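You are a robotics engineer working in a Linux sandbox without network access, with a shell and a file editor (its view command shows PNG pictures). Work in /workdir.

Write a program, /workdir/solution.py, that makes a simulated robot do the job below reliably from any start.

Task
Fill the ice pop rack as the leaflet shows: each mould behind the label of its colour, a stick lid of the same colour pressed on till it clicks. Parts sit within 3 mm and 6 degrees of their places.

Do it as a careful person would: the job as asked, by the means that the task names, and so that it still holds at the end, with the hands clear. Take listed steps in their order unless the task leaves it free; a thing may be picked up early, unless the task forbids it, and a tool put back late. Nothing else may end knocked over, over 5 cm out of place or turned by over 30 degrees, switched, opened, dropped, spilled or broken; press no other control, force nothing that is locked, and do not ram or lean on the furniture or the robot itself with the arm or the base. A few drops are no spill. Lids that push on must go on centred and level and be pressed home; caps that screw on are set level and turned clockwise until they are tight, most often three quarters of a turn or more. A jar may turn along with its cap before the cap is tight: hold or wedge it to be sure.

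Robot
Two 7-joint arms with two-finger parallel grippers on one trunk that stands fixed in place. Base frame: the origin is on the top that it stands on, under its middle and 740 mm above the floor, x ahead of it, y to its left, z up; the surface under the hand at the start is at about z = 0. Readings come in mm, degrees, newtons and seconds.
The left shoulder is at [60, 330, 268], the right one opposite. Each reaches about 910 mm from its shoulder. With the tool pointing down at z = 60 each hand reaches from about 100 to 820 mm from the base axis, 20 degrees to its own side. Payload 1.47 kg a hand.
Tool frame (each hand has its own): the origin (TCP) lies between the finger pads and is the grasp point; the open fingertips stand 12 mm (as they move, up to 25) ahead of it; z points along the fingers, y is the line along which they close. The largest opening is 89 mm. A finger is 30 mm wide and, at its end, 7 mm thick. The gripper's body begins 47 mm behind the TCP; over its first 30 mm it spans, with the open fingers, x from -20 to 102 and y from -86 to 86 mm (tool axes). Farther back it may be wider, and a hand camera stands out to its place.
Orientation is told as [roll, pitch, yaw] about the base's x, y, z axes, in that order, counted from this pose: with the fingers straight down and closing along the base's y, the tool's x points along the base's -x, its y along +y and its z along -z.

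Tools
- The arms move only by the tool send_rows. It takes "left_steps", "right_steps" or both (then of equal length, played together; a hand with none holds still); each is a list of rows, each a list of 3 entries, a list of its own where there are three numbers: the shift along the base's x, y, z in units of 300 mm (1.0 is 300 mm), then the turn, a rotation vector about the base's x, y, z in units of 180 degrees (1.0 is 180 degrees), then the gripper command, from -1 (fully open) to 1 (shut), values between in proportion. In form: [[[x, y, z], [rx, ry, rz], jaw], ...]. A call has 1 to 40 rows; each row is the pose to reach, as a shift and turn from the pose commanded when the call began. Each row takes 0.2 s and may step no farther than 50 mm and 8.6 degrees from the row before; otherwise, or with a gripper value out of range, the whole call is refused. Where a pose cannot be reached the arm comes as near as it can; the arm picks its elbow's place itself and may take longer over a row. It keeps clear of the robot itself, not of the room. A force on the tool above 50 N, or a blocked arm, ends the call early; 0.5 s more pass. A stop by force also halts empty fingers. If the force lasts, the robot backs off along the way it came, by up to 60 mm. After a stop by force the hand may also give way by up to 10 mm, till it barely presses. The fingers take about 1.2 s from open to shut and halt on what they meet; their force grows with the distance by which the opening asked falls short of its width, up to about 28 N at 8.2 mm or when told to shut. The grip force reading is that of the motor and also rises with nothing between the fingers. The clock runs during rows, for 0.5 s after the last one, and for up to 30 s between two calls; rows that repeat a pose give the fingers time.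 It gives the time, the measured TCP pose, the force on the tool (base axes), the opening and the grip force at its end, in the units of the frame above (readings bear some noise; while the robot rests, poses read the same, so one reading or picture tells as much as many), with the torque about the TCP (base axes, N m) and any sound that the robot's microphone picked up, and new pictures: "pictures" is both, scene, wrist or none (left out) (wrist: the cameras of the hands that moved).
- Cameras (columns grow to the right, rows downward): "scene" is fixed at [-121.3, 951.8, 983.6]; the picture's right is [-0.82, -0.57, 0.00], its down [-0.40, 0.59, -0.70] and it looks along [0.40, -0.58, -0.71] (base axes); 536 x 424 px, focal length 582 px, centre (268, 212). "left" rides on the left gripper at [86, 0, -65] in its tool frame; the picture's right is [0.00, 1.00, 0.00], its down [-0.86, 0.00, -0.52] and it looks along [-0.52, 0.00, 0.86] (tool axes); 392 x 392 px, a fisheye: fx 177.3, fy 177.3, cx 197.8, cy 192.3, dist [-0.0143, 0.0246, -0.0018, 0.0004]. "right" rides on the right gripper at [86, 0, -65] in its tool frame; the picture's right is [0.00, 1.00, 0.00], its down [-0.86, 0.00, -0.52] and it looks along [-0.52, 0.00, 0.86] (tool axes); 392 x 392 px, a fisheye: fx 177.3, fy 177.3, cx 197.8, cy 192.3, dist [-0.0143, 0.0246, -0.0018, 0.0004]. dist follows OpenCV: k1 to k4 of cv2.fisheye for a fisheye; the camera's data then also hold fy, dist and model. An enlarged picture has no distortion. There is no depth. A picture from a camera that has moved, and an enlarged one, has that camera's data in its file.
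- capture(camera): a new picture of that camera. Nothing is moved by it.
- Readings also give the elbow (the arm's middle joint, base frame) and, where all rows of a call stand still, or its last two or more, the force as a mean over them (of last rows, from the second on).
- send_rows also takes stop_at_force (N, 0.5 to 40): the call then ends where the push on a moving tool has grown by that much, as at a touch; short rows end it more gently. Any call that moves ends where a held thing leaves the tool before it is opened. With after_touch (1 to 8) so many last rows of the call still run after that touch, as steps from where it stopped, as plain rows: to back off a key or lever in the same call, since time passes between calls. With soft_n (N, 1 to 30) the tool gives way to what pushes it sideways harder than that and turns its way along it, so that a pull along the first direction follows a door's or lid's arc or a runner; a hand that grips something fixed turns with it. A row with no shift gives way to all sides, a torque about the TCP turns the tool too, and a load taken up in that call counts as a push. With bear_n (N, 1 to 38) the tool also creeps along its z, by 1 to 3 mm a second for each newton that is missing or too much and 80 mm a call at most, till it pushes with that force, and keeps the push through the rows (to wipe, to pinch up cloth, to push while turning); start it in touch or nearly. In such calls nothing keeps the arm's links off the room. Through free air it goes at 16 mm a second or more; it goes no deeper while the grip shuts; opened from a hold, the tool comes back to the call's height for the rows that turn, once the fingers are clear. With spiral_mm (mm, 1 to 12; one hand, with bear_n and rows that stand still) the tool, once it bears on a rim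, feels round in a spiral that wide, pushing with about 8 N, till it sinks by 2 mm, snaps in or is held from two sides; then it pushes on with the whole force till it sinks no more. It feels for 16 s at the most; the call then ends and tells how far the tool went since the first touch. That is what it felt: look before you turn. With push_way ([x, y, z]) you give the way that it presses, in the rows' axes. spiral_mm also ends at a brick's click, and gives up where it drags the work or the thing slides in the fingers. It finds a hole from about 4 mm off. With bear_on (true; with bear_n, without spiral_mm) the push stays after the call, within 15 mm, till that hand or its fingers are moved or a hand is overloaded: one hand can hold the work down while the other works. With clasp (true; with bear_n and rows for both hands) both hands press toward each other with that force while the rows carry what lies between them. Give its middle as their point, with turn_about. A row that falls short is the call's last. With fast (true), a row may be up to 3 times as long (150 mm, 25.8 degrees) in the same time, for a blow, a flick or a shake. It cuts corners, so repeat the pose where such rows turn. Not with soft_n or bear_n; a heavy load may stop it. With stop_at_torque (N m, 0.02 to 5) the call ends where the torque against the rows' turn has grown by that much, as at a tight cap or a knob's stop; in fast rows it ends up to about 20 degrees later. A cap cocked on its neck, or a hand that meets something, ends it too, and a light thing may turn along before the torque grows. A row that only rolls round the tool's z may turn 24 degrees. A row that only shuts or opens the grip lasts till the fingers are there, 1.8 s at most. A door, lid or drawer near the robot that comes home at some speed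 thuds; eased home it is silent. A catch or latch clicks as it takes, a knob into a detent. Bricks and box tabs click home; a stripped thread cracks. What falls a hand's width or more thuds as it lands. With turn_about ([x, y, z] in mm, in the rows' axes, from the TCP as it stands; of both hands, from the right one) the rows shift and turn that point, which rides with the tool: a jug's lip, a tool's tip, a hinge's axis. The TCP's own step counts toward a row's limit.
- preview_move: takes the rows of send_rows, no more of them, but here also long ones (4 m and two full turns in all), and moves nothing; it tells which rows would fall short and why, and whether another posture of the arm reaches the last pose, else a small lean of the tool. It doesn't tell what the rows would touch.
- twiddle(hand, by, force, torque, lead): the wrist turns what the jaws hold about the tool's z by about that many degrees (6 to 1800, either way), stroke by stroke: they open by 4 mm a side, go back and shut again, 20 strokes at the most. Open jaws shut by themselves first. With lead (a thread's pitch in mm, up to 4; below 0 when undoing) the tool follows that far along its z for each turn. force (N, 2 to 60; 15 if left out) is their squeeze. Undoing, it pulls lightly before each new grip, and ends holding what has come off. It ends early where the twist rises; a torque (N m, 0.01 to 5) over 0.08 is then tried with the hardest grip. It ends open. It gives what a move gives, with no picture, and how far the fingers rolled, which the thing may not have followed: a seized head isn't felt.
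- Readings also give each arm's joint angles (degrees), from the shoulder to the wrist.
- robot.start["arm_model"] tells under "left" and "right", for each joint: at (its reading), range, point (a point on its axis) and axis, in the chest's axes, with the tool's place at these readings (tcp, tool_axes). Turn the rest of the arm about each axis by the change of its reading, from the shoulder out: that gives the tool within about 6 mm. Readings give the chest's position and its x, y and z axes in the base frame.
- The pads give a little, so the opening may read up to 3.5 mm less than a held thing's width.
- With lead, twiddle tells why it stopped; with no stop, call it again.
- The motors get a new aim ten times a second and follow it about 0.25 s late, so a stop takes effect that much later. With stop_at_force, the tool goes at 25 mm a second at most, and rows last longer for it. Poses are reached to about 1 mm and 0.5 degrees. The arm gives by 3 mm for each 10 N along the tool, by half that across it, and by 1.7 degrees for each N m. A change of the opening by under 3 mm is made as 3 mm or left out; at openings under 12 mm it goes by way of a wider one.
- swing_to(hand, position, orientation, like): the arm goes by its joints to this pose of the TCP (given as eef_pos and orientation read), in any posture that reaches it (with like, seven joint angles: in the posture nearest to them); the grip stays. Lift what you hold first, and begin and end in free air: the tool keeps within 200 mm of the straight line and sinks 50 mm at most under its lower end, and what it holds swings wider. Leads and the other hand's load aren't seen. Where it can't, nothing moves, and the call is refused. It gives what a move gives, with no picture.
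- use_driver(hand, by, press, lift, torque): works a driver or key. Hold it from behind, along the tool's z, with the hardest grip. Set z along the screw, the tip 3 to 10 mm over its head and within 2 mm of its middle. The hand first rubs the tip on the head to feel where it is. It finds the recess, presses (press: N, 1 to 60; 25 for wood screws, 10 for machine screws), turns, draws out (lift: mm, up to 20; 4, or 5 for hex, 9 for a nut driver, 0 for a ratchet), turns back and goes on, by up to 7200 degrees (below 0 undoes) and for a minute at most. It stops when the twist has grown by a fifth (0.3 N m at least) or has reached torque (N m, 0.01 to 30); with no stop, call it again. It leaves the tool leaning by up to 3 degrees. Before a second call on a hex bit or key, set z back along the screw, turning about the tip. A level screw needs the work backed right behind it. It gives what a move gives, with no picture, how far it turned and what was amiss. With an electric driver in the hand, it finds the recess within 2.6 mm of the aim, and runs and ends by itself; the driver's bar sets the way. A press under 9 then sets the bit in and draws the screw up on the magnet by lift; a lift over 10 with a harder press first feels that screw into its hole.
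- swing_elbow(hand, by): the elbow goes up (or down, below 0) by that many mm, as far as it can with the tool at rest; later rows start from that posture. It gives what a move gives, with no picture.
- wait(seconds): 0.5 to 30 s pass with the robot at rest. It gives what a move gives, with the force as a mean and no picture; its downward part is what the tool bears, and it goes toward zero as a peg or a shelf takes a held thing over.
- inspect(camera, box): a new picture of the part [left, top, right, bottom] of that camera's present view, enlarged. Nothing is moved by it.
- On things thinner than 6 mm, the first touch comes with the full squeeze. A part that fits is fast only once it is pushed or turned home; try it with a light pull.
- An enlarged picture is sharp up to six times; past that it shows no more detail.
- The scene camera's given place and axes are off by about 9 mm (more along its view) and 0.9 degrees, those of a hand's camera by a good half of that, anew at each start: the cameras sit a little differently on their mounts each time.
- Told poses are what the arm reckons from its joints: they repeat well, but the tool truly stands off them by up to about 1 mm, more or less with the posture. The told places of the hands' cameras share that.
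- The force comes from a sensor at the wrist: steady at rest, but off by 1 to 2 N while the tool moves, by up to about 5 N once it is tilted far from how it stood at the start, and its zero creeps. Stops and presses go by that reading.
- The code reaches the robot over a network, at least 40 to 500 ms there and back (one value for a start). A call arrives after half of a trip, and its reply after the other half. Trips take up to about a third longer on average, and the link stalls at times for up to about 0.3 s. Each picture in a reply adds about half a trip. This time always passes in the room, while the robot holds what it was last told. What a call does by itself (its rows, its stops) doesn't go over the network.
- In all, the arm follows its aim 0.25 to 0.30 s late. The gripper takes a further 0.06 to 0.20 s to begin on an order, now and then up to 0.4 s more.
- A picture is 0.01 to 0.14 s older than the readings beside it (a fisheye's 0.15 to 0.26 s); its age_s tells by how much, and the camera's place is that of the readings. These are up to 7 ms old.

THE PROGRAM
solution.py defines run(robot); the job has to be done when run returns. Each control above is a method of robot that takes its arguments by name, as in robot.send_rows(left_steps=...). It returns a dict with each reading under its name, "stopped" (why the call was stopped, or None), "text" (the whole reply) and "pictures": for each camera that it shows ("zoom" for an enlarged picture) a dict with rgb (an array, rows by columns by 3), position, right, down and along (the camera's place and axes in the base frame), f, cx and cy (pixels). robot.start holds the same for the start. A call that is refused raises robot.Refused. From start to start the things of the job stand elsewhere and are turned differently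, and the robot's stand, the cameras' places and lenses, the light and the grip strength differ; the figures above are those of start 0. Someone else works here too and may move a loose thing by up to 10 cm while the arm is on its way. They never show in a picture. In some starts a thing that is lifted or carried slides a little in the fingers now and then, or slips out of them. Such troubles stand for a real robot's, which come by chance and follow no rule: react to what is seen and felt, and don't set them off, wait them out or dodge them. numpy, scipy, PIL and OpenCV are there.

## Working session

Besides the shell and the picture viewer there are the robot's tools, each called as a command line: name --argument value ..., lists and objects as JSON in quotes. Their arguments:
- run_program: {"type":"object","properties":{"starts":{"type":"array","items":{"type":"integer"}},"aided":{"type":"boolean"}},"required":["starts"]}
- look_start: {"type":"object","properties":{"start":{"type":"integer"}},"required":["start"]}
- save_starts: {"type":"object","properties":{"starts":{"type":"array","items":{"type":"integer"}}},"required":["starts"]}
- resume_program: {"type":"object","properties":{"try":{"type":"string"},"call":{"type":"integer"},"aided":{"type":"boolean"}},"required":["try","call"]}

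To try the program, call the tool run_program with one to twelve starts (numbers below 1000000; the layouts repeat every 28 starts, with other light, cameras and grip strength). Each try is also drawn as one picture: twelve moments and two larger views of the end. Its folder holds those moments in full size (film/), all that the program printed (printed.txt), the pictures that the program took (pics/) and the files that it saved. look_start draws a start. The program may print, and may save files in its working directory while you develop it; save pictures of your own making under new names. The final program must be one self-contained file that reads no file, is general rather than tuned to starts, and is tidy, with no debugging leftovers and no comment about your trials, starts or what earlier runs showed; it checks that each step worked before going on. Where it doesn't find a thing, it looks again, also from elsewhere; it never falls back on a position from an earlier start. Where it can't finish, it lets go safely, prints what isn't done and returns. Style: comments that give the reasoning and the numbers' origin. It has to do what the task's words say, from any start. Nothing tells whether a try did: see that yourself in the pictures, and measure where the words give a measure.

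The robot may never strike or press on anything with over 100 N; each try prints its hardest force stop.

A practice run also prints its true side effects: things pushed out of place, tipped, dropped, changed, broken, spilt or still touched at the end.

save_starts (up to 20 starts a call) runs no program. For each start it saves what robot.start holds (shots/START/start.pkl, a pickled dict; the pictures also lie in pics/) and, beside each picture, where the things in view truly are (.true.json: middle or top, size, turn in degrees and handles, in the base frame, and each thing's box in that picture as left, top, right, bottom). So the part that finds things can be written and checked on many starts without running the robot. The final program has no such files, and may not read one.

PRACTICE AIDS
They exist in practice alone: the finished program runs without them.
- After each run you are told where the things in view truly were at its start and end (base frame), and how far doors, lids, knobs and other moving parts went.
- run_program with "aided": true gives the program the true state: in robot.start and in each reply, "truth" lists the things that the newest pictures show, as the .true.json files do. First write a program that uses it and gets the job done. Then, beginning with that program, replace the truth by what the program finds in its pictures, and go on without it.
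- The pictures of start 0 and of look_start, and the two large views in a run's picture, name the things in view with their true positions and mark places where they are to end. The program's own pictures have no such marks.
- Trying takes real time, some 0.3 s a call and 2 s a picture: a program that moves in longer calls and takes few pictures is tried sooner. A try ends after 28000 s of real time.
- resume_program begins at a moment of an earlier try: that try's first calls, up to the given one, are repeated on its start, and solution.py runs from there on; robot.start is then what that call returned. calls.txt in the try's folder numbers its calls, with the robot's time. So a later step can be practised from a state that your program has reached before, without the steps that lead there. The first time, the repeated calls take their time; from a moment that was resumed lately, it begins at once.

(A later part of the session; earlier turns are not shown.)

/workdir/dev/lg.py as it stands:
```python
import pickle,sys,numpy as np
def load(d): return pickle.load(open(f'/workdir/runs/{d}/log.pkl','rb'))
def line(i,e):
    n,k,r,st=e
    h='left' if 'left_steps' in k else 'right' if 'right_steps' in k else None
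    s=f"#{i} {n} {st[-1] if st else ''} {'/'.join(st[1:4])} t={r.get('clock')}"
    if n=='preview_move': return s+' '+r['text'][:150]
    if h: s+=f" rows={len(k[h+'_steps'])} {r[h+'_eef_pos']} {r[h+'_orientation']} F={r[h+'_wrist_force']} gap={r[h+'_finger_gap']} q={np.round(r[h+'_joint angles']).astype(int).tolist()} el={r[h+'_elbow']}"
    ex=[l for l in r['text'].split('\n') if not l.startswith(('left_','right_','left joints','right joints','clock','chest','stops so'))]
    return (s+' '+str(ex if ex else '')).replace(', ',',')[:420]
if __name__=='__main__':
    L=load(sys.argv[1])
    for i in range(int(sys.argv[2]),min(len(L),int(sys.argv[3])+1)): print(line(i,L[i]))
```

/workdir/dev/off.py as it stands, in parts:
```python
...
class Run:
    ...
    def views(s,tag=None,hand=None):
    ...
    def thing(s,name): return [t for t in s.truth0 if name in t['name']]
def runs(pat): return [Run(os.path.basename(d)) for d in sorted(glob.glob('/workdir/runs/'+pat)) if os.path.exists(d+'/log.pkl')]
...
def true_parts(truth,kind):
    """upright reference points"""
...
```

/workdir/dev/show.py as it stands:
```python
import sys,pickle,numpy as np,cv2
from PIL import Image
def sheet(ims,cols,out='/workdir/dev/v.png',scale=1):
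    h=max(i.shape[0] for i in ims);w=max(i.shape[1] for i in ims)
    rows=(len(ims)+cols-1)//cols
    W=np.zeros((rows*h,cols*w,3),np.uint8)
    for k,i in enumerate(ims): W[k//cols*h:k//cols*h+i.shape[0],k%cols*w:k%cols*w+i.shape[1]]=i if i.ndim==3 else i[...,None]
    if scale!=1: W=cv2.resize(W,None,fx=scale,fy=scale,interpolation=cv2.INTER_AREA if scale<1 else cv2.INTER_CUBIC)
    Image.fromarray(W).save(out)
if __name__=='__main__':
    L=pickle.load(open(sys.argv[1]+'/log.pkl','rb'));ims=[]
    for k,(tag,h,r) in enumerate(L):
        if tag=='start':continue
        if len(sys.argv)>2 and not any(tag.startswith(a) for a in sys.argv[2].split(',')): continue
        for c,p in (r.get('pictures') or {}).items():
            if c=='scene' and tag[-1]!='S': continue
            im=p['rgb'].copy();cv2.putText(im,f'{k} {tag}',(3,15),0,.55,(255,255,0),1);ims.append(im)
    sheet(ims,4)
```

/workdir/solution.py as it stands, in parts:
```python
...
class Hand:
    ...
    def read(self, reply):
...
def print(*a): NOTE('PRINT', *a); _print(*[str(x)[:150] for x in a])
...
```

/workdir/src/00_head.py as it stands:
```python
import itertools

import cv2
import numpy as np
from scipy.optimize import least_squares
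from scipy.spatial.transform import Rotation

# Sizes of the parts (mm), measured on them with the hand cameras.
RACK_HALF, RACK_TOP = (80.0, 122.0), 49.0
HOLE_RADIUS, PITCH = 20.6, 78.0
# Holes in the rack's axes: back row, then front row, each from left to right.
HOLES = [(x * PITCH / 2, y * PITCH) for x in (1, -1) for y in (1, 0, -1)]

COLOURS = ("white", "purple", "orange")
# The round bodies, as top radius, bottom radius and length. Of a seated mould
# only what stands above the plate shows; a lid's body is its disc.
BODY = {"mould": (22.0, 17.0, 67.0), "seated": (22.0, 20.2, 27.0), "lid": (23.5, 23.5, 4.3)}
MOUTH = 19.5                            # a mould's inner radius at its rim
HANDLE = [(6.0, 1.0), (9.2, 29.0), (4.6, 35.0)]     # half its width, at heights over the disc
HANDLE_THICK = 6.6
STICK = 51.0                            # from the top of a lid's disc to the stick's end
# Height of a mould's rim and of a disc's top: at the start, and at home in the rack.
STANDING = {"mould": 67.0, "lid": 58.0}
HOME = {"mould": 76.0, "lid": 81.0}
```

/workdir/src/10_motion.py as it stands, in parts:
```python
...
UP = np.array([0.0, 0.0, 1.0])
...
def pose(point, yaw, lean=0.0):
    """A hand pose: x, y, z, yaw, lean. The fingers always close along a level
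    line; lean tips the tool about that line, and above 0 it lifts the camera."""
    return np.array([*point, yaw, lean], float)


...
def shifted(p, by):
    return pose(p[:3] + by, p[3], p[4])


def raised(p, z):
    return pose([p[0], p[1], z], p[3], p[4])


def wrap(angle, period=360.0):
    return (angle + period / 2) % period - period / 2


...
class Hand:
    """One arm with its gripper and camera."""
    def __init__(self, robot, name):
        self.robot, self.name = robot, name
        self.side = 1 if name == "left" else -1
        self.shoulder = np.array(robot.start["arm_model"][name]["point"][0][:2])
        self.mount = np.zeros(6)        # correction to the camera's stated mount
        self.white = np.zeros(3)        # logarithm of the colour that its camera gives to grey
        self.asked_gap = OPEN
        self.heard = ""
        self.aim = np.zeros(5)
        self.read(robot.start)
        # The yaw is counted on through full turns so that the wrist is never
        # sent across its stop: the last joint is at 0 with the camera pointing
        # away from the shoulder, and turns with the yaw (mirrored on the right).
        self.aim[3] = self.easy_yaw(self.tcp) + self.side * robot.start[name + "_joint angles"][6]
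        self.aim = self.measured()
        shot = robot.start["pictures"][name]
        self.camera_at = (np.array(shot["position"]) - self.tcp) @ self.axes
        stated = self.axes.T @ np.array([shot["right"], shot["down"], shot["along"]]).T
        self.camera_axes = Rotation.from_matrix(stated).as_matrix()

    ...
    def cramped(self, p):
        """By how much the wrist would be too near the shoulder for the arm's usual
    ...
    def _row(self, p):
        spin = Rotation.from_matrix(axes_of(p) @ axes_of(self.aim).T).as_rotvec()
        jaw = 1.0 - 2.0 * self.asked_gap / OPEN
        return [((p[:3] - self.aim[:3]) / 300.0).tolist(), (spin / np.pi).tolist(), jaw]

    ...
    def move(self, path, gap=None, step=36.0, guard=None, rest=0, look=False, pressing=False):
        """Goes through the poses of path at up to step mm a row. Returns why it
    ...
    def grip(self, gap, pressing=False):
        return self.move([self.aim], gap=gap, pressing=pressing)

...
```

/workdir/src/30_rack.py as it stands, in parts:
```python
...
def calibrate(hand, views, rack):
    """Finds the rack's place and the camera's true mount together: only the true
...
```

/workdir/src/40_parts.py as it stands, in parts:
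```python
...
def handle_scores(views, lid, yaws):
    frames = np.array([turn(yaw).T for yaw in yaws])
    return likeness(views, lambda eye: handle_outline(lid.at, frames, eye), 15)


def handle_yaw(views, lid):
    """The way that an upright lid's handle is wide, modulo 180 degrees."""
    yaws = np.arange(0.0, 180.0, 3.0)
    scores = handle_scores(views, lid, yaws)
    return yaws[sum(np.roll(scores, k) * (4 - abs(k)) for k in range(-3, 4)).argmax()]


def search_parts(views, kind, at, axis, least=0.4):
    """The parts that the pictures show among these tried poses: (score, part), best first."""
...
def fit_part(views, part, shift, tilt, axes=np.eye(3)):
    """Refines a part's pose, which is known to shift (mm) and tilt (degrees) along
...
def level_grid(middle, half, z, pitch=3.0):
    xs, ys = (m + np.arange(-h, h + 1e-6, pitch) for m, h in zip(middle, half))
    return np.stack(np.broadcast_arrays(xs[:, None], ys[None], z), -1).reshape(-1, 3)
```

```bash
cd /workdir; grep -v "  seen\|rack \[" runs/009_start0/notes.txt | cut -c1-150 | sed -n '1,16p;50,75p'; echo ======; grep -v "  seen" runs/009_start17/notes.txt | cut -c1-190 | tail -32
```

```text
#19 labels ['white', 'purple', 'orange']
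#22 grasp mould white [445.6 453.   73.   60.    0. ]
#26 between 1.0
#27 gap 42.1
#30 held (np.float64(0.0), np.float64(0.0)) 0.78 0.94 [0.3 0.2 5.4] [-0.02  0.   -1.  ]
#31 held (np.float64(0.0), np.float64(0.0)) 0.81 0.95 [0.3 0.1 5.2] [-0.02  0.   -1.  ]
#34    t=123.1 ['place', 'work'] stopped in row 8 (left hand): the force on the tool changed by as much as was asked; the commanded pose now li 
#34 touch 1.4 [0.  0.1 0.6] 42.1 stopped in row 8 (left hand): the force on the tool changed by as much as was asked; the commanded pose now lies on t
#36 in place mould 0 white 0.8 0.82 [0.1 1.2 0. ]
#38 grasp mould purple [431.4 371.8  73.   75.    0. ]
#42 between 1.0
#43 gap 41.6
#46 held (np.float64(0.0), np.float64(0.0)) 0.85 0.92 [0.1 0.  5.1] [-0.02  0.   -1.  ]
#47 held (np.float64(0.0), np.float64(0.0)) 0.8 0.91 [0.1 0.  5. ] [-0.03  0.   -1.  ]
#50    t=153.9 ['place', 'work'] stopped in row 8 (left hand): the force on the tool changed by as much as was asked; the commanded pose now li 
#50 touch 1.5 [0.1 0.  0.4] 41.6 stopped in row 8 (left hand): the force on the tool changed by as much as was asked; the commanded pose now lies on t
#121 PRINT trouble: the orange lid is no longer where it was
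#130 grasp lid orange [ 332.7 -119.8   85.7 -246.     0. ]
#134 between 1.0
#135 gap 7.1
#138 held (np.float64(-1.5), np.float64(0.0)) 0.72 0.9 [-0.3  0.  26.8] [ 0. -0. -1.]
#139 held (np.float64(-1.5), np.float64(0.0)) 0.61 0.84 [-0.3 -0.  27. ] [ 0.  0. -1.]
#142    t=350.7 ['place', 'work'] stopped in row 9 (right hand): the force on the tool changed by as much as was asked; the commanded pose now l 
#142 touch 2.1 [-0.4 -0.8  0.5] 6.9 stopped in row 9 (right hand): the force on the tool changed by as much as was asked; the commanded pose now lies 
#149    t=363.7 ['press', 'place'] None snap
#149 pressed [-4.2  -3.33 24.21] snap [ 2.7  2.3 12.4]
#152 in place lid 2 orange 0.84 0.9 [-0.2 -0.6 -0. ]
#154 grasp lid purple [ 360.9 -179.6   85.7 -237.     0. ]
#158 between 1.0
#159 gap 6.9
#162 held (np.float64(0.0), np.float64(0.0)) 0.69 0.97 [ 0.2 -0.2 27.7] [ 0. -0. -1.]
#165    t=400.9 ['place', 'work'] stopped in row 8 (right hand): the force on the tool changed by as much as was asked; the commanded pose now l 
#165 touch 1.8 [ 0.  -0.6  0.5] 6.9 stopped in row 8 (right hand): the force on the tool changed by as much as was asked; the commanded pose now lies 
#172    t=413.8 ['press', 'place'] None snap
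#172 pressed [-1.99 -1.79 19.18] snap [ 3.1  2.1 12.5]
#175 in place lid 1 purple 0.83 0.81 [ 0.3  0.7 -0. ]
#177 grasp lid white [ 388.6 -238.4   85.7 -252.     0. ]
#182 between 1.0
#183 gap 7.1
#186 held (np.float64(3.0), np.float64(0.0)) 0.56 0.94 [-0.1 -0.1 31.4] [ 0. -0. -1.]
#189    t=452.6 ['place', 'work'] stopped in row 8 (right hand): the force on the tool changed by as much as was asked; the commanded pose now l 
#189 touch 1.2 [-0.1 -0.4  0.2] 6.9 stopped in row 8 (right hand): the force on the tool changed by as much as was asked; the commanded pose now lies 
======
#50 touch 1.0 [ 0.4 -0.3  0.7] 40.6 stopped in row 9 (left hand): the force on the tool changed by as much as was asked; the commanded pose now lies on the row's line, as far along as the to
#52 in place mould 1 purple 0.95 0.91 [0.6 1.2 0. ]
#54 grasp mould orange [263.8 491.7  73.  120.    0. ]
#58 between 1.0
#59 gap 41.9
#60    t=163.3 ['go', 'place'] stopped in row 7 (left hand): the held thing left the tool; the commanded pose is now the measured one thud
#60 PRINT trouble: the left hand stopped: stopped in row 7 (left hand): the held thing left the tool; the commanded pose is now the measured one
#66 rack [261.   99.9   0.4] [0.92 0.89 0.88]
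#68 grasp mould orange [262.4 490.4  73.  120.    0. ]
#72 between 1.0
#73 gap 40.6
#76 rack [259.3 100.2   0.3] [0.69]
#76 held (np.float64(0.0), np.float64(0.0)) 0.88 1.0 [-0.1  0.3  5.2] [-0.03 -0.   -1.  ]
#77 rack [2.593e+02 9.940e+01 1.000e-01] [0.67]
#77 held (np.float64(1.5), np.float64(-3.0)) 0.89 0.98 [-0.4  0.2  5.5] [-0.04  0.   -1.  ]
#80    t=209.3 ['place', 'work'] stopped in row 9 (left hand): the force on the tool changed by as much as was asked; the commanded pose now li 
#80 touch 1.1 [ 0.4 -0.3  0.9] 40.6 stopped in row 9 (left hand): the force on the tool changed by as much as was asked; the commanded pose now lies on the row's line, as far along as the to
#82 in place mould 2 orange 0.94 0.91 [0.4 2.  0. ]
#86 grasp mould white [172.7 412.2  72.7 180.  -20. ]
#90 between 0.75
#91 gap 41.6
#94 rack [260.3 100.3   0.5] [0.62]
#94 held (np.float64(-1.5), np.float64(0.0)) 0.8 0.89 [-0.2  0.5  4.7] [-0.35  0.   -0.94]
#95 rack [259.9  99.6   0.4] [0.49]
#95 PRINT trouble: the rack is no longer where it was
#101 rack [2.607e+02 9.960e+01 2.000e-01] [0.9  0.93 0.88]
#104 rack [260.4  99.5   0.3] [0.92 0.87 0.92]
#108 rack [261.1 100.6  -0. ] [0.98 0.9  0.  ]
#113 rack [260.4  99.8   0.3] [0.89 0.84 0.88 0.8  0.89 0.93 0.89]
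#118 rack [ 2.612e+02  1.008e+02 -1.000e-01] [0.98 0.9  0.   0.84 0.   0.91 0.91]
#118 PRINT trouble: no loose white mould is to be seen
#119 REFUSED send_rows -1.3595505617977528 is not a number from -1 to 1
```

```bash
cd /workdir; grep -v "  seen\|rack \[\|held\|between 1\|stopped in row" runs/009_start8/notes.txt | cut -c1-130 | tail -72
```

```text
#19 labels ['white', 'purple', 'orange']
#22 grasp mould white [439.2 176.6  73.   90.    0. ]
#27 gap 41.6
#36 in place mould 0 white 0.79 0.91 [0.1 1.  0. ]
#38 grasp mould purple [244.9 165.6  73.   45.    0. ]
#43 gap 41.3
#51 in place mould 1 purple 0.86 0.84 [-0.1  2.   0. ]
#53 grasp mould orange [320.2 200.   73.   60.    0. ]
#58 gap 40.8
#66 in place mould 2 orange 0.9 0.88 [0.5 1.2 0. ]
#70 grasp mould white [144.3 262.3  72.5 150.  -25. ]
#74 between 0.75
#75 gap 40.8
#76 PRINT trouble: the left hand stopped: fell short
#86 grasp mould white [143.3 262.1  72.5 120.  -25. ]
#91 gap 40.8
#92 PRINT trouble: the left hand stopped: fell short
#107 grasp mould white [141.8 263.6  72.1 135.  -35. ]
#115 between 0.93
#116 gap 41.3
#125 in place mould 3 white 0.69 0.75 [0.1 1.2 0. ]
#127 grasp mould purple [433.9  86.8  73.   15.    0. ]
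#129 grasp mould purple [434.5  87.7  73.  180.    0. ]
#135 gap 40.5
#144 in place mould 4 purple 0.88 0.79 [0.9 1.1 0. ]
#148 grasp mould orange [267.1 284.   73.   45.    5. ]
#153 gap 41.6
#161 in place mould 5 orange 0.9 0.91 [-0.4 -0.1  0. ]
#165 grasp lid orange [263.8 281.4  85.7 117.    0. ]
#166 PRINT trouble: the orange lid is no longer where it was
#177 grasp lid orange [ 266.1 -347.1   86.9 -102.    -5. ]
#181 between 0.67
#182 gap 7.3
#193    t=438.9 ['press', 'place'] None snap
#193 pressed [-1.9  -0.42 14.55] snap [1.5 0.9 6.5]
#196 in place lid 2 orange 0.78 0.9 [ 0.6  0.  -0. ]
#200 grasp lid purple [ 248.9 -410.9   86.9 -270.    -5. ]
#205 gap 7.3
#215    t=483.1 ['press', 'place'] None snap
#215 pressed [-3.18 -1.54 13.03] snap [1.8 0.5 4.7]
#218 in place lid 1 purple 0.74 0.77 [-0.7  0.1 -0. ]
#220 grasp lid white [ 282.8 -285.2   85.7 -282.     0. ]
#225 gap 7.3
#227 PRINT trouble: the right hand finds no way to put the lid in
#229    t=506.3 ['grip', 'recover'] None thud
#237 grasp lid white [ 282.7 -285.3   85.7  -99.     0. ]
#243 gap 7.3
#258    t=567.6 ['press', 'place'] None snap
#258 pressed [-2.33 -2.42 23.89] snap [ 3.4  3.7 14. ]
#261 in place lid 0 white 0.6 0.73 [-0.5 -0.2 -0. ]
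#265 grasp lid orange [ 211.9 -262.8   88.7 -111.   -15. ]
#269 between 0.67
#270 gap 7.3
#280    t=610.1 ['press', 'place'] None snap
#280 pressed [-1.48 -1.85 15.9 ] snap [1.6 1.9 6.3]
#283 in place lid 5 orange 0.76 0.85 [ 0.  -0.5 -0. ]
#287 grasp lid purple [ 195.7 -321.2   89.9 -105.   -30. ]
#291 between 0.12
#291 PRINT trouble: the purple lid isn't between the fingers
#301 grasp lid purple [ 195.6 -320.6   89.9 -102.   -30. ]
#305 between 0.19
#305 PRINT trouble: the purple lid isn't between the fingers
#315 grasp lid purple [ 195.5 -320.7   89.9 -102.   -30. ]
#319 between 0.16
#319 PRINT trouble: the purple lid isn't between the fingers
#329 grasp lid white [ 171.9 -399.7   89.8 -288.   -35. ]
#331 PRINT trouble: the white lid is no longer where it was
#342 grasp lid white [ 173.  -398.2   89.9 -285.   -30. ]
#344 PRINT trouble: the white lid is no longer where it was
#355 grasp lid white [ 171.8 -399.7   89.8 -288.   -35. ]
#357 PRINT trouble: the white lid is no longer where it was
#365 PRINT placed {'mould': [0, 1, 2, 3, 4, 5], 'lid': [0, 1, 2, 5]}
```

```bash
cd /workdir; python3 dev/lg.py 009_start8 67 76 | cut -c1-400; python3 dev/lg.py 009_start8 92 92; python3 dev/lg.py 009_start8 103 119 | cut -c1-300;  python3 dev/lg.py 009_start8 226 227;  python3 dev/lg.py 009_start17 60 60
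```

```text
#67 send_rows  go/pick/work t=182.0 rows=3 [347.7,-128.6,216.0] [-0.1,-1.2,89.5] F=[0.1,-0.4,0.4] gap=59.7 q=[20,20,44,100,-15,68,-22] el=[174.1,249.1,531.1] 
#68 send_rows  go/pick/work t=186.8 rows=20 [329.9,330.6,213.6] [0.1,0.1,120.1] F=[0.1,-0.3,-0.2] gap=59.7 q=[-6,-41,5,154,4,67,-64] el=[-91.3,308.1,524.0] 
#69 swing_elbow  pick/work/run t=187.9 ['left hand out of reach,approached as far as the arm can: row 1']
#70 preview_move  choose/plan_grasp/pick t=None every row is in reach
#71 send_rows  go/pick/work t=192.3 rows=15 [144.4,262.4,132.4] [-0.1,-25.1,150.2] F=[-0.1,-0.3,0.2] gap=59.7 q=[5,-56,31,170,20,89,-18] el=[-161.0,320.9,467.0] 
#72 preview_move  choose/plan_grasp/pick t=None every row is in reach
#73 send_rows  go/pick/work t=194.0 rows=1 [143.3,262.7,118.0] [-0.2,-25.1,149.7] F=[0.1,-0.5,0.7] gap=59.7 q=[5,-55,33,172,22,86,-17] el=[-157.0,321.9,472.2] 
#74 send_rows  go/pick/work t=197.0 rows=11 [143.3,262.3,72.2] [-0.1,-25.0,150.2] F=[0.0,-0.2,0.4] gap=59.7 q=[6,-46,38,176,26,73,-16] el=[-124.9,317.0,501.0] 
#75 send_rows  grip/pick/work t=199.3 rows=1 [143.6,262.2,72.6] [-0.2,-25.0,150.2] F=[0.1,0.0,0.7] gap=40.8 q=[6,-46,38,176,26,73,-16] el=[-124.9,317.0,501.0] 
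#76 send_rows  go/place/work t=200.5 rows=7 [143.6,262.3,81.6] [-0.2,-25.0,150.2] F=[0.2,-0.1,0.1] gap=40.8 q=[6,-48,36,175,25,76,-16] el=[-133.0,319.1,495.1] ["left hand out of reach,approached as far as the arm can: row 2 (row 2: the arm would meet the robot's body; short by 13.0 mm and 0.0 degrees)"]
#92 send_rows  go/place/work t=239.7 rows=6 [142.2,261.9,83.4] [-0.5,-24.9,120.2] F=[0.2,-0.3,0.2] gap=40.8 q=[24,-49,33,176,17,74,-27] el=[-128.1,383.0,492.1] ["left hand out of reach,approached as far as the arm can: row 2 (row 2: the arm would meet the robot's body; short by 13.0 mm and 0.0 degrees)"]
#103 preview_move  choose/plan_grasp/pick t=None left hand would fall short: row 7, 8 (row 7: the arm would meet the robot's body; short by 7.0 mm and 0.0 degrees; no clear posture reaches the last p
#104 preview_move  choose/plan_grasp/pick t=None left hand would fall short: row 8 (row 8: the arm would meet the robot's body; short by 34.0 mm and 0.0 degrees; no clear posture reaches the last pos
#105 preview_move  choose/plan_grasp/pick t=None left hand would fall short: row 7, 8 (row 7: the arm would meet the robot's body; short by 20.0 mm and 0.0 degrees; no clear posture reaches the last 
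#106 preview_move  choose/plan_grasp/pick t=None left hand would fall short: row 8 (row 8: the arm would meet the robot's body; short by 28.0 mm and 0.0 degrees; no clear posture reaches the last pos
#107 preview_move  choose/plan_grasp/pick t=None every row is in reach
#108 send_rows  go/pick/work t=270.5 rows=15 [141.2,263.3,131.3] [-0.4,-34.7,135.1] F=[0.2,-0.5,0.3] gap=59.7 q=[19,-39,25,166,9,86,-14] el=[-88.0,358.0,525.1] 
#109 preview_move  choose/plan_grasp/pick t=None left hand would fall short: row 7, 8 (row 7: the arm would meet the robot's body; short by 7.0 mm and 0.0 degrees; no clear posture reaches the last p
#110 preview_move  choose/plan_grasp/pick t=None left hand would fall short: row 7, 8 (row 7: the arm would meet the robot's body; short by 8.0 mm and 0.0 degrees; no clear posture reaches the last p
#111 preview_move  choose/plan_grasp/pick t=None left hand would fall short: row 8 (row 8: the arm would meet the robot's body; short by 59.0 mm and 0.0 degrees; no clear posture reaches the last pos
#112 preview_move  choose/plan_grasp/pick t=None left hand would fall short: row 3 (row 3: the arm would meet the robot's body; short by 28.0 mm and 0.0 degrees; no clear posture reaches the last pos
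#113 preview_move  choose/plan_grasp/pick t=None every row is in reach
#114 send_rows  go/pick/work t=273.4 rows=1 [140.5,264.7,117.1] [-0.3,-35.2,135.1] F=[0.1,-0.6,0.4] gap=59.7 q=[19,-37,26,167,9,83,-14] el=[-78.0,353.0,530.9] 
#115 send_rows  go/pick/work t=276.4 rows=11 [139.6,264.1,72.7] [-0.3,-35.1,135.1] F=[-0.1,-0.1,0.4] gap=59.7 q=[18,-28,28,170,10,71,-12] el=[-38.0,335.9,549.2] 
#116 send_rows  grip/pick/work t=278.3 rows=1 [139.7,264.0,72.9] [-0.2,-35.1,135.1] F=[-0.1,0.0,0.8] gap=41.3 q=[18,-28,28,170,10,71,-12] el=[-38.0,335.9,549.2] 
#117 send_rows  go/place/work t=280.3 rows=6 [139.9,264.0,165.0] [-0.3,-34.9,135.1] F=[0.1,-0.9,0.3] gap=41.3 q=[18,-44,24,162,8,94,-16] el=[-106.0,362.9,513.1] 
#118 preview_move  choose/place/work t=None every row is in reach
#119 send_rows  go/place/work t=285.0 rows=18 [270.3,25.1,141.5] [-0.5,-34.9,89.7] F=[0.5,-0.6,-0.3] gap=41.3 q=[26,16,41,116,-23,86,-12] el=[151.8,245.9,538.1] 
#226 send_rows  go/place/work t=502.2 rows=8 [283.3,-285.1,210.7] [0.1,0.1,72.1] F=[-0.3,0.2,-0.3] gap=7.3 q=[-27,-60,30,158,26,79,92] el=[-135.1,-202.9,454.1] 
#227 preview_move  choose/place/work t=None right hand would fall short: row 4, 5 (row 4: the arm would meet the robot's body; short by 35.0 mm and 97.0 degrees; another posture of the arm reach
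#60 send_rows  go/place/work t=163.3 rows=7 [264.2,491.9,181.5] [-0.3,0.3,120.3] F=[0.4,-0.4,0.3] gap=11.5 q=[-4,-48,-32,159,-25,67,-76] el=[-131.1,344.0,496.0] ['heard: thud','stopped in row 7 (left hand): the held thing left the tool; the commanded pose is now the measured one']
```

```bash
cd /workdir; cat src/00_head.py src/10_motion.py src/20_view.py > solution.py; cat >> solution.py <<'E'
def run(robot):
    st=dict(robot.start)
    import types
    st['pictures']={'left':robot.capture(camera='left')['pictures']['left']}
    st.setdefault('arm_model',{'left':{'point':[[60,330,0]]}})
    h=Hand(types.SimpleNamespace(start=st),'left');h.robot=robot;h.asked_gap=0
    def pv(path):
        t=robot.preview_move(left_steps=[h._row(p) for p in path])['text']
        return 'ok' if 'every row' in t else t[t.find('short:')+7:][:95]
    a=h.aim
    for step in(3,5,10,20,45,90):
        print(step,pv([shifted(a,UP*z) for z in np.arange(step,91,step)]))
    out=np.r_[(a[:2]-h.shoulder)/107,0]
    print('out',pv([shifted(a,UP*z+out*z*.3) for z in np.arange(5,91,5)]))
    h.grip(60)
    print('open',pv([shifted(a,UP*z) for z in np.arange(5,91,5)]))
    print(h.move([shifted(a,UP*140)],step=45),h.move([pose([330,330,215],120)]))
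    f=open('map.txt','w')
    for ang in(-40,30):
      for dy in(0,-70,70):
        f.write(f'ang {ang} dyaw {dy}\n')
        for r in(105,125,145,165,185,205):
            s=''
            for lean in(0,-10,-20,-30,-40):
                p=np.r_[h.shoulder+r*np.array([np.cos(np.radians(ang)),np.sin(np.radians(ang))]),73]
                g=pose(p,180+ang+dy,lean);top=raised(g,215)
                path=list(np.linspace(h.aim,top,7)[1:])+[raised(g,z) for z in(195,175,155,135,120,105,95,87,80,73,80,87,95,105,120,135,155,175)]
                t=pv(path);s+=' %4s/%3d'%('ok' if t=='ok' else t.split()[1].strip(',')+('b' if 'body' in t else 'x'),h.cramped(g))
            f.write(f'{r} {s}\n')
    f.close()
E
```

```text
(no output)
```

resume_program --try "009_start8" --call 62

```text
start 8: the program ran to its end; ended at 233 s after 192 calls; force stops 0; side effects: none; picture: runs/010_start8/film.png
truly, at the start (base frame, mm): white ice pop mould middle [439.0, 178.0, 34.0], turned -51.0 degrees; white ice pop mould middle [143.0, 263.0, 34.0], turned 72.0 degrees; purple ice pop mould middle [246.0, 166.0, 34.0], turned -94.0 degrees; purple ice pop mould middle [434.0, 88.0, 34.0], turned -75.0 degrees; orange ice pop mould middle [320.0, 201.0, 34.0], turned -74.0 degrees; orange ice pop mould middle [267.0, 284.0, 34.0], turned -68.0 degrees; white stick lid middle [176.0, -391.0, 51.0], turned -105.0 degrees; white stick lid middle [283.0, -286.0, 51.0], turned -105.0 degrees; purple stick lid middle [249.0, -411.0, 51.0], turned -105.0 degrees; purple stick lid middle [193.0, -328.0, 51.0], turned -105.0 degrees; orange stick lid middle [211.0, -266.0, 51.0], turned -105.0 degrees; orange stick lid middle [266.0, -348.0, 51.0], turned -105.0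 degrees; stick drainer middle [230.0, -338.0, 27.0], turned -105.0 degrees; leaflet middle [684.0, 12.0, 133.0], turned -88.0 degrees; ice pop rack middle [310.0, -50.0, 25.0], turned -90.0 degrees
truly, at the end (base frame, mm): white ice pop mould middle [349.0, 28.0, 43.0], turned -68.0 degrees; purple ice pop mould middle [434.0, 88.0, 34.0], turned -75.0 degrees; orange ice pop mould middle [349.0, -128.0, 43.0], turned -48.0 degrees; orange ice pop mould middle [267.0, 284.0, 34.0], turned -68.0 degrees; white stick lid middle [176.0, -391.0, 51.0], turned -105.0 degrees; white stick lid middle [283.0, -286.0, 51.0], turned -105.0 degrees; purple stick lid middle [249.0, -411.0, 51.0], turned -105.0 degrees; purple stick lid middle [193.0, -328.0, 51.0], turned -105.0 degrees; orange stick lid middle [211.0, -266.0, 51.0], turned -105.0 degrees; orange stick lid middle [266.0, -348.0, 51.0], turned -105.0 degrees; stick drainer middle [230.0, -338.0, 27.0], turned -105.0 degrees; ice pop rack middle [310.0, -50.0, 25.0], turned -90.0 degrees
3 ok
5 ok
10 ok
20 ok
45 ok
90 ok
out ok
open ok
None None
```

```bash
cd /workdir; sed -n '55,80p' runs/009_start8/calls.txt | cut -c1-100
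```

```text
55 156.9 s preview_move
56 158.1 s send_rows
57 161.1 s send_rows
58 163.4 s send_rows
59 165.6 s send_rows
60 165.9 s preview_move
61 170.1 s send_rows
62 171.5 s send_rows
63 174.2 s send_rows
64 176.7 s send_rows
65 178.1 s send_rows
66 180.3 s send_rows
67 182.0 s send_rows
68 186.8 s send_rows
69 187.9 s swing_elbow
70 188.5 s preview_move
71 192.3 s send_rows
72 193.0 s preview_move
73 194.0 s send_rows
74 197.0 s send_rows
75 199.3 s send_rows
76 200.5 s send_rows
77 202.8 s wait
78 204.2 s send_rows
79 207.2 s send_rows
80 212.4 s send_rows
```

```bash
cd /workdir; cat runs/010_start8/map.txt; python3 - <<'E'
s=open('/workdir/solution.py').read()
s=s[:s.index("    h.grip(60)")]+'''    print(pv([shifted(a,UP*92*(t-.5*np.sin(2*np.pi*t)/(2*np.pi))) for t in np.linspace(0,1,7)[1:]]))
    r=robot.send_rows(left_steps=[h._row(shifted(a,UP*z)) for z in(5,10,15,20,25,30,40,50,60,70,80,90)]);print(r['left_eef_pos'],r['left_joint angles'],r['text'][-260:])
'''
open('/workdir/solution.py','w').write(s)
E
```

```text
ang -40 dyaw 0
105    6x/ 90   8x/ 54   ok/ 16   ok/  0   ok/  0
125   10x/ 78   ok/ 38   ok/  0   ok/  0   ok/  0
145   15x/ 63   ok/ 21   ok/  0   ok/  0   ok/  0
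165    ok/ 46   ok/  3   ok/  0   ok/  0   ok/  0
185    ok/ 29   ok/  0   ok/  0   ok/  0   ok/  0
205    ok/ 10   ok/  0   ok/  0   ok/  0   ok/  0
ang -40 dyaw -70
105    5x/ 90   5x/ 74   5x/ 50   6x/ 20   6x/  0
125    6x/ 78   6x/ 60   ok/ 35   ok/  7   ok/  0
145   15x/ 63   ok/ 45   ok/ 20   ok/  0   ok/  0
165    ok/ 46   ok/ 28   ok/  4   ok/  0   ok/  0
185    ok/ 29   ok/ 10   ok/  0   ok/  0   ok/  0
205    ok/ 10   ok/  0   ok/  0   ok/  0   ok/  0
ang -40 dyaw 70
105    6x/ 90   6x/ 74   6x/ 50   6x/ 20   6x/  0
125    6x/ 78   6x/ 60  12b/ 35   ok/  7   ok/  0
145   15x/ 63   ok/ 45   ok/ 20   ok/  0   ok/  0
165    ok/ 46   ok/ 28   ok/  4   ok/  0   ok/  0
185    ok/ 29   ok/ 10   ok/  0   ok/  0   ok/  0
205    ok/ 10   ok/  0   ok/  0   ok/  0   ok/  0
ang 30 dyaw 0
105    6x/ 90   8x/ 54   ok/ 16   ok/  0   ok/  0
125   10x/ 78   ok/ 38   ok/  0   ok/  0   ok/  0
145   15x/ 63   ok/ 21   ok/  0   ok/  0   ok/  0
165    ok/ 46   ok/  3   ok/  0   ok/  0   ok/  0
185    ok/ 29   ok/  0   ok/  0   ok/  0   ok/  0
205    ok/ 10   ok/  0   ok/  0   ok/  0   ok/  0
ang 30 dyaw -70
105    5x/ 90   6x/ 74   6x/ 50   6x/ 20   6x/  0
125    6x/ 78   9x/ 60  12b/ 35  13b/  7  13b/  0
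145   14x/ 63   ok/ 45   ok/ 20   ok/  0   ok/  0
165    ok/ 46   ok/ 28   ok/  4   ok/  0   ok/  0
185    ok/ 29   ok/ 10   ok/  0   ok/  0   ok/  0
205    ok/ 10   ok/  0   ok/  0   ok/  0   ok/  0
ang 30 dyaw 70
105    6x/ 90   6x/ 74   6x/ 50   6x/ 20   6x/  0
125    6x/ 78   6x/ 60  10x/ 35  13b/  7  13b/  0
145   11b/ 63   ok/ 45   ok/ 20   ok/  0   ok/  0
165    ok/ 46   ok/ 28   ok/  4   ok/  0   ok/  0
185    ok/ 29   ok/ 10   ok/  0   ok/  0   ok/  0
205    ok/ 10   ok/  0   ok/  0   ok/  0   ok/  0
```

resume_program --try "009_start8" --call 75

```text
start 8: the program ran to its end; ended at 205 s after 10 calls; force stops 0; side effects: pop cup is still touched; picture: runs/011_start8/film.png
truly, at the start (base frame, mm): white ice pop mould middle [439.0, 178.0, 34.0], turned -51.0 degrees; white ice pop mould middle [143.0, 263.0, 34.0], turned 72.0 degrees; purple ice pop mould middle [246.0, 166.0, 34.0], turned -94.0 degrees; purple ice pop mould middle [434.0, 88.0, 34.0], turned -75.0 degrees; orange ice pop mould middle [320.0, 201.0, 34.0], turned -74.0 degrees; orange ice pop mould middle [267.0, 284.0, 34.0], turned -68.0 degrees; white stick lid middle [176.0, -391.0, 51.0], turned -105.0 degrees; white stick lid middle [283.0, -286.0, 51.0], turned -105.0 degrees; purple stick lid middle [249.0, -411.0, 51.0], turned -105.0 degrees; purple stick lid middle [193.0, -328.0, 51.0], turned -105.0 degrees; orange stick lid middle [211.0, -266.0, 51.0], turned -105.0 degrees; orange stick lid middle [266.0, -348.0, 51.0], turned -105.0 degrees; stick drainer middle [230.0, -338.0, 27.0], turned -105.0 degrees; leaflet middle [684.0, 12.0, 133.0], turned -88.0 degrees; ice pop rack middle [310.0, -50.0, 25.0], turned -90.0 degrees
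truly, at the end (base frame, mm): white ice pop mould middle [143.0, 263.0, 124.0], turned 73.0 degrees; purple ice pop mould middle [434.0, 88.0, 34.0], turned -75.0 degrees; orange ice pop mould middle [348.0, -128.0, 43.0], turned -45.0 degrees; orange ice pop mould middle [267.0, 284.0, 34.0], turned -68.0 degrees; white stick lid middle [176.0, -391.0, 51.0], turned -105.0 degrees; white stick lid middle [283.0, -286.0, 51.0], turned -105.0 degrees; purple stick lid middle [249.0, -411.0, 51.0], turned -105.0 degrees; purple stick lid middle [193.0, -328.0, 51.0], turned -105.0 degrees; orange stick lid middle [211.0, -266.0, 51.0], turned -105.0 degrees; orange stick lid middle [266.0, -348.0, 51.0], turned -105.0 degrees; stick drainer middle [230.0, -338.0, 27.0], turned -105.0 degrees; ice pop rack middle [310.0, -50.0, 25.0], turned -90.0 degrees
3 ok
5 ok
10 row 1, 2, 3, 4 (row 1: the arm would meet the robot's body; short by 4.0 mm and 0.0 degrees; an
20 row 1, 2, 3, 4 (row 1: the arm would meet the robot's body; short by 14.0 mm and 0.0 degrees; a
45 row 1 (row 1: the arm would meet the robot's body; short by 39.0 mm and 0.0 degrees; another po
90 row 1 (row 1: the arm would meet the robot's body; short by 84.0 mm and 0.0 degrees; another po
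out ok
row 1, 2 (row 1: the arm would meet the robot's body; short by 3.0 mm and 0.0 degrees; another 
[143.7, 262.3, 162.3] [5.4, -58.6, 27.2, 166.1, 16.8, 95.0, -16.8] joint angles: [1.4, -48.2, -24.0, 140.1, -17.7, 85.7, -74.2]
right_elbow: [-126.2, -356.0, 498.8]
left joints allow a turn about the tool's z of: [140.0, -30.0]
chest position: [-0.1, -0.2, 267.9]
chest axes: [[1.0, 0.0, 0.0], [0.0, 1.0, 0.0], [0.0, 0.0, 1.0]]
```

```bash
cd /workdir; cat > dev/t_k.py <<'E'
import off
from off import *
import collections
E=collections.defaultdict(list)
for R in runs(sys.argv[1]):
    rk=np.array(R.thing('rack')[0]['centre']);allv=R.views()
    if R.d>'009':
        for h,H in R.hands.items():
            H.mount=np.zeros(6);H.white=np.zeros(3);calibrate(H,R.views('study_rack',h)[:4],np.r_[rk[:2],0.])
        pickle.dump({h:(H.mount,H.white) for h,H in R.hands.items()},open(f'/workdir/runs/{R.d}/mount.pkl','wb'))
    for h in R.hands:
        V=R.views('survey',h)[:3 if R.d>'009' else 2]
        for kind in STANDING:
            G=level_grid((330,270*V[0].hand.side),(290,350),STANDING[kind]);G=G[(np.abs(G-rk)[:,:2]>np.add(RACK_HALF,12)).any(1)]
            T=true_parts(sum([v.truth for v in V],[]),kind)
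            for sc,p in search_parts(V,kind,G,UP,0.4):
                sh=fit_part(V,p,(3,3,.01),(.01,)*3)
                ok=any(np.linalg.norm(a-p.at)<8 and c==p.colour for c,a,_ in T)
                hs=handle_scores(V,p,np.arange(0,180,6.)).max() if kind=='lid' else 0
                e=0
                if ok and kind=='lid': e=abs(wrap(handle_yaw(V,p)-min(T,key=lambda t:np.linalg.norm(t[1]-p.at))[2]['yaw'],180))
                E[kind,ok,h].append([sc,sh,hs,e])
for k in sorted(E):
    x=np.array(E[k]);print(k,len(x),np.percentile(x,[0,10,50,90,100],axis=0).T.round(2).tolist())
E
cd dev; python3 t_k.py '00[89]*'
```

```text
('lid', False, 'left') 56 [[0.42, 0.52, 0.69, 0.78, 0.84], [0.52, 0.67, 0.86, 1.0, 1.0], [-0.32, -0.25, -0.02, 0.15, 0.41], [0.0, 0.0, 0.0, 0.0, 0.0]]
('lid', False, 'right') 8 [[0.41, 0.41, 0.43, 0.52, 0.58], [0.41, 0.49, 0.7, 0.75, 0.75], [-0.22, -0.21, -0.11, 0.08, 0.09], [0.0, 0.0, 0.0, 0.0, 0.0]]
('lid', True, 'left') 2 [[0.46, 0.46, 0.47, 0.47, 0.47], [0.96, 0.96, 0.98, 1.0, 1.0], [0.44, 0.45, 0.48, 0.5, 0.51], [10.0, 12.5, 22.5, 32.5, 35.0]]
('lid', True, 'right') 54 [[0.6, 0.72, 0.84, 0.94, 0.97], [0.81, 0.92, 1.0, 1.0, 1.0], [0.17, 0.33, 0.5, 0.7, 0.74], [0.0, 1.0, 5.0, 29.8, 88.0]]
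('mould', False, 'left') 6 [[0.42, 0.42, 0.43, 0.5, 0.56], [0.51, 0.51, 0.57, 0.64, 0.67], [0.0, 0.0, 0.0, 0.0, 0.0], [0.0, 0.0, 0.0, 0.0, 0.0]]
('mould', False, 'right') 41 [[0.4, 0.41, 0.48, 0.63, 0.73], [0.37, 0.48, 0.65, 0.85, 1.0], [0.0, 0.0, 0.0, 0.0, 0.0], [0.0, 0.0, 0.0, 0.0, 0.0]]
('mould', True, 'left') 53 [[0.6, 0.68, 0.85, 0.91, 0.97], [0.84, 0.9, 0.96, 1.0, 1.0], [0.0, 0.0, 0.0, 0.0, 0.0], [0.0, 0.0, 0.0, 0.0, 0.0]]
```

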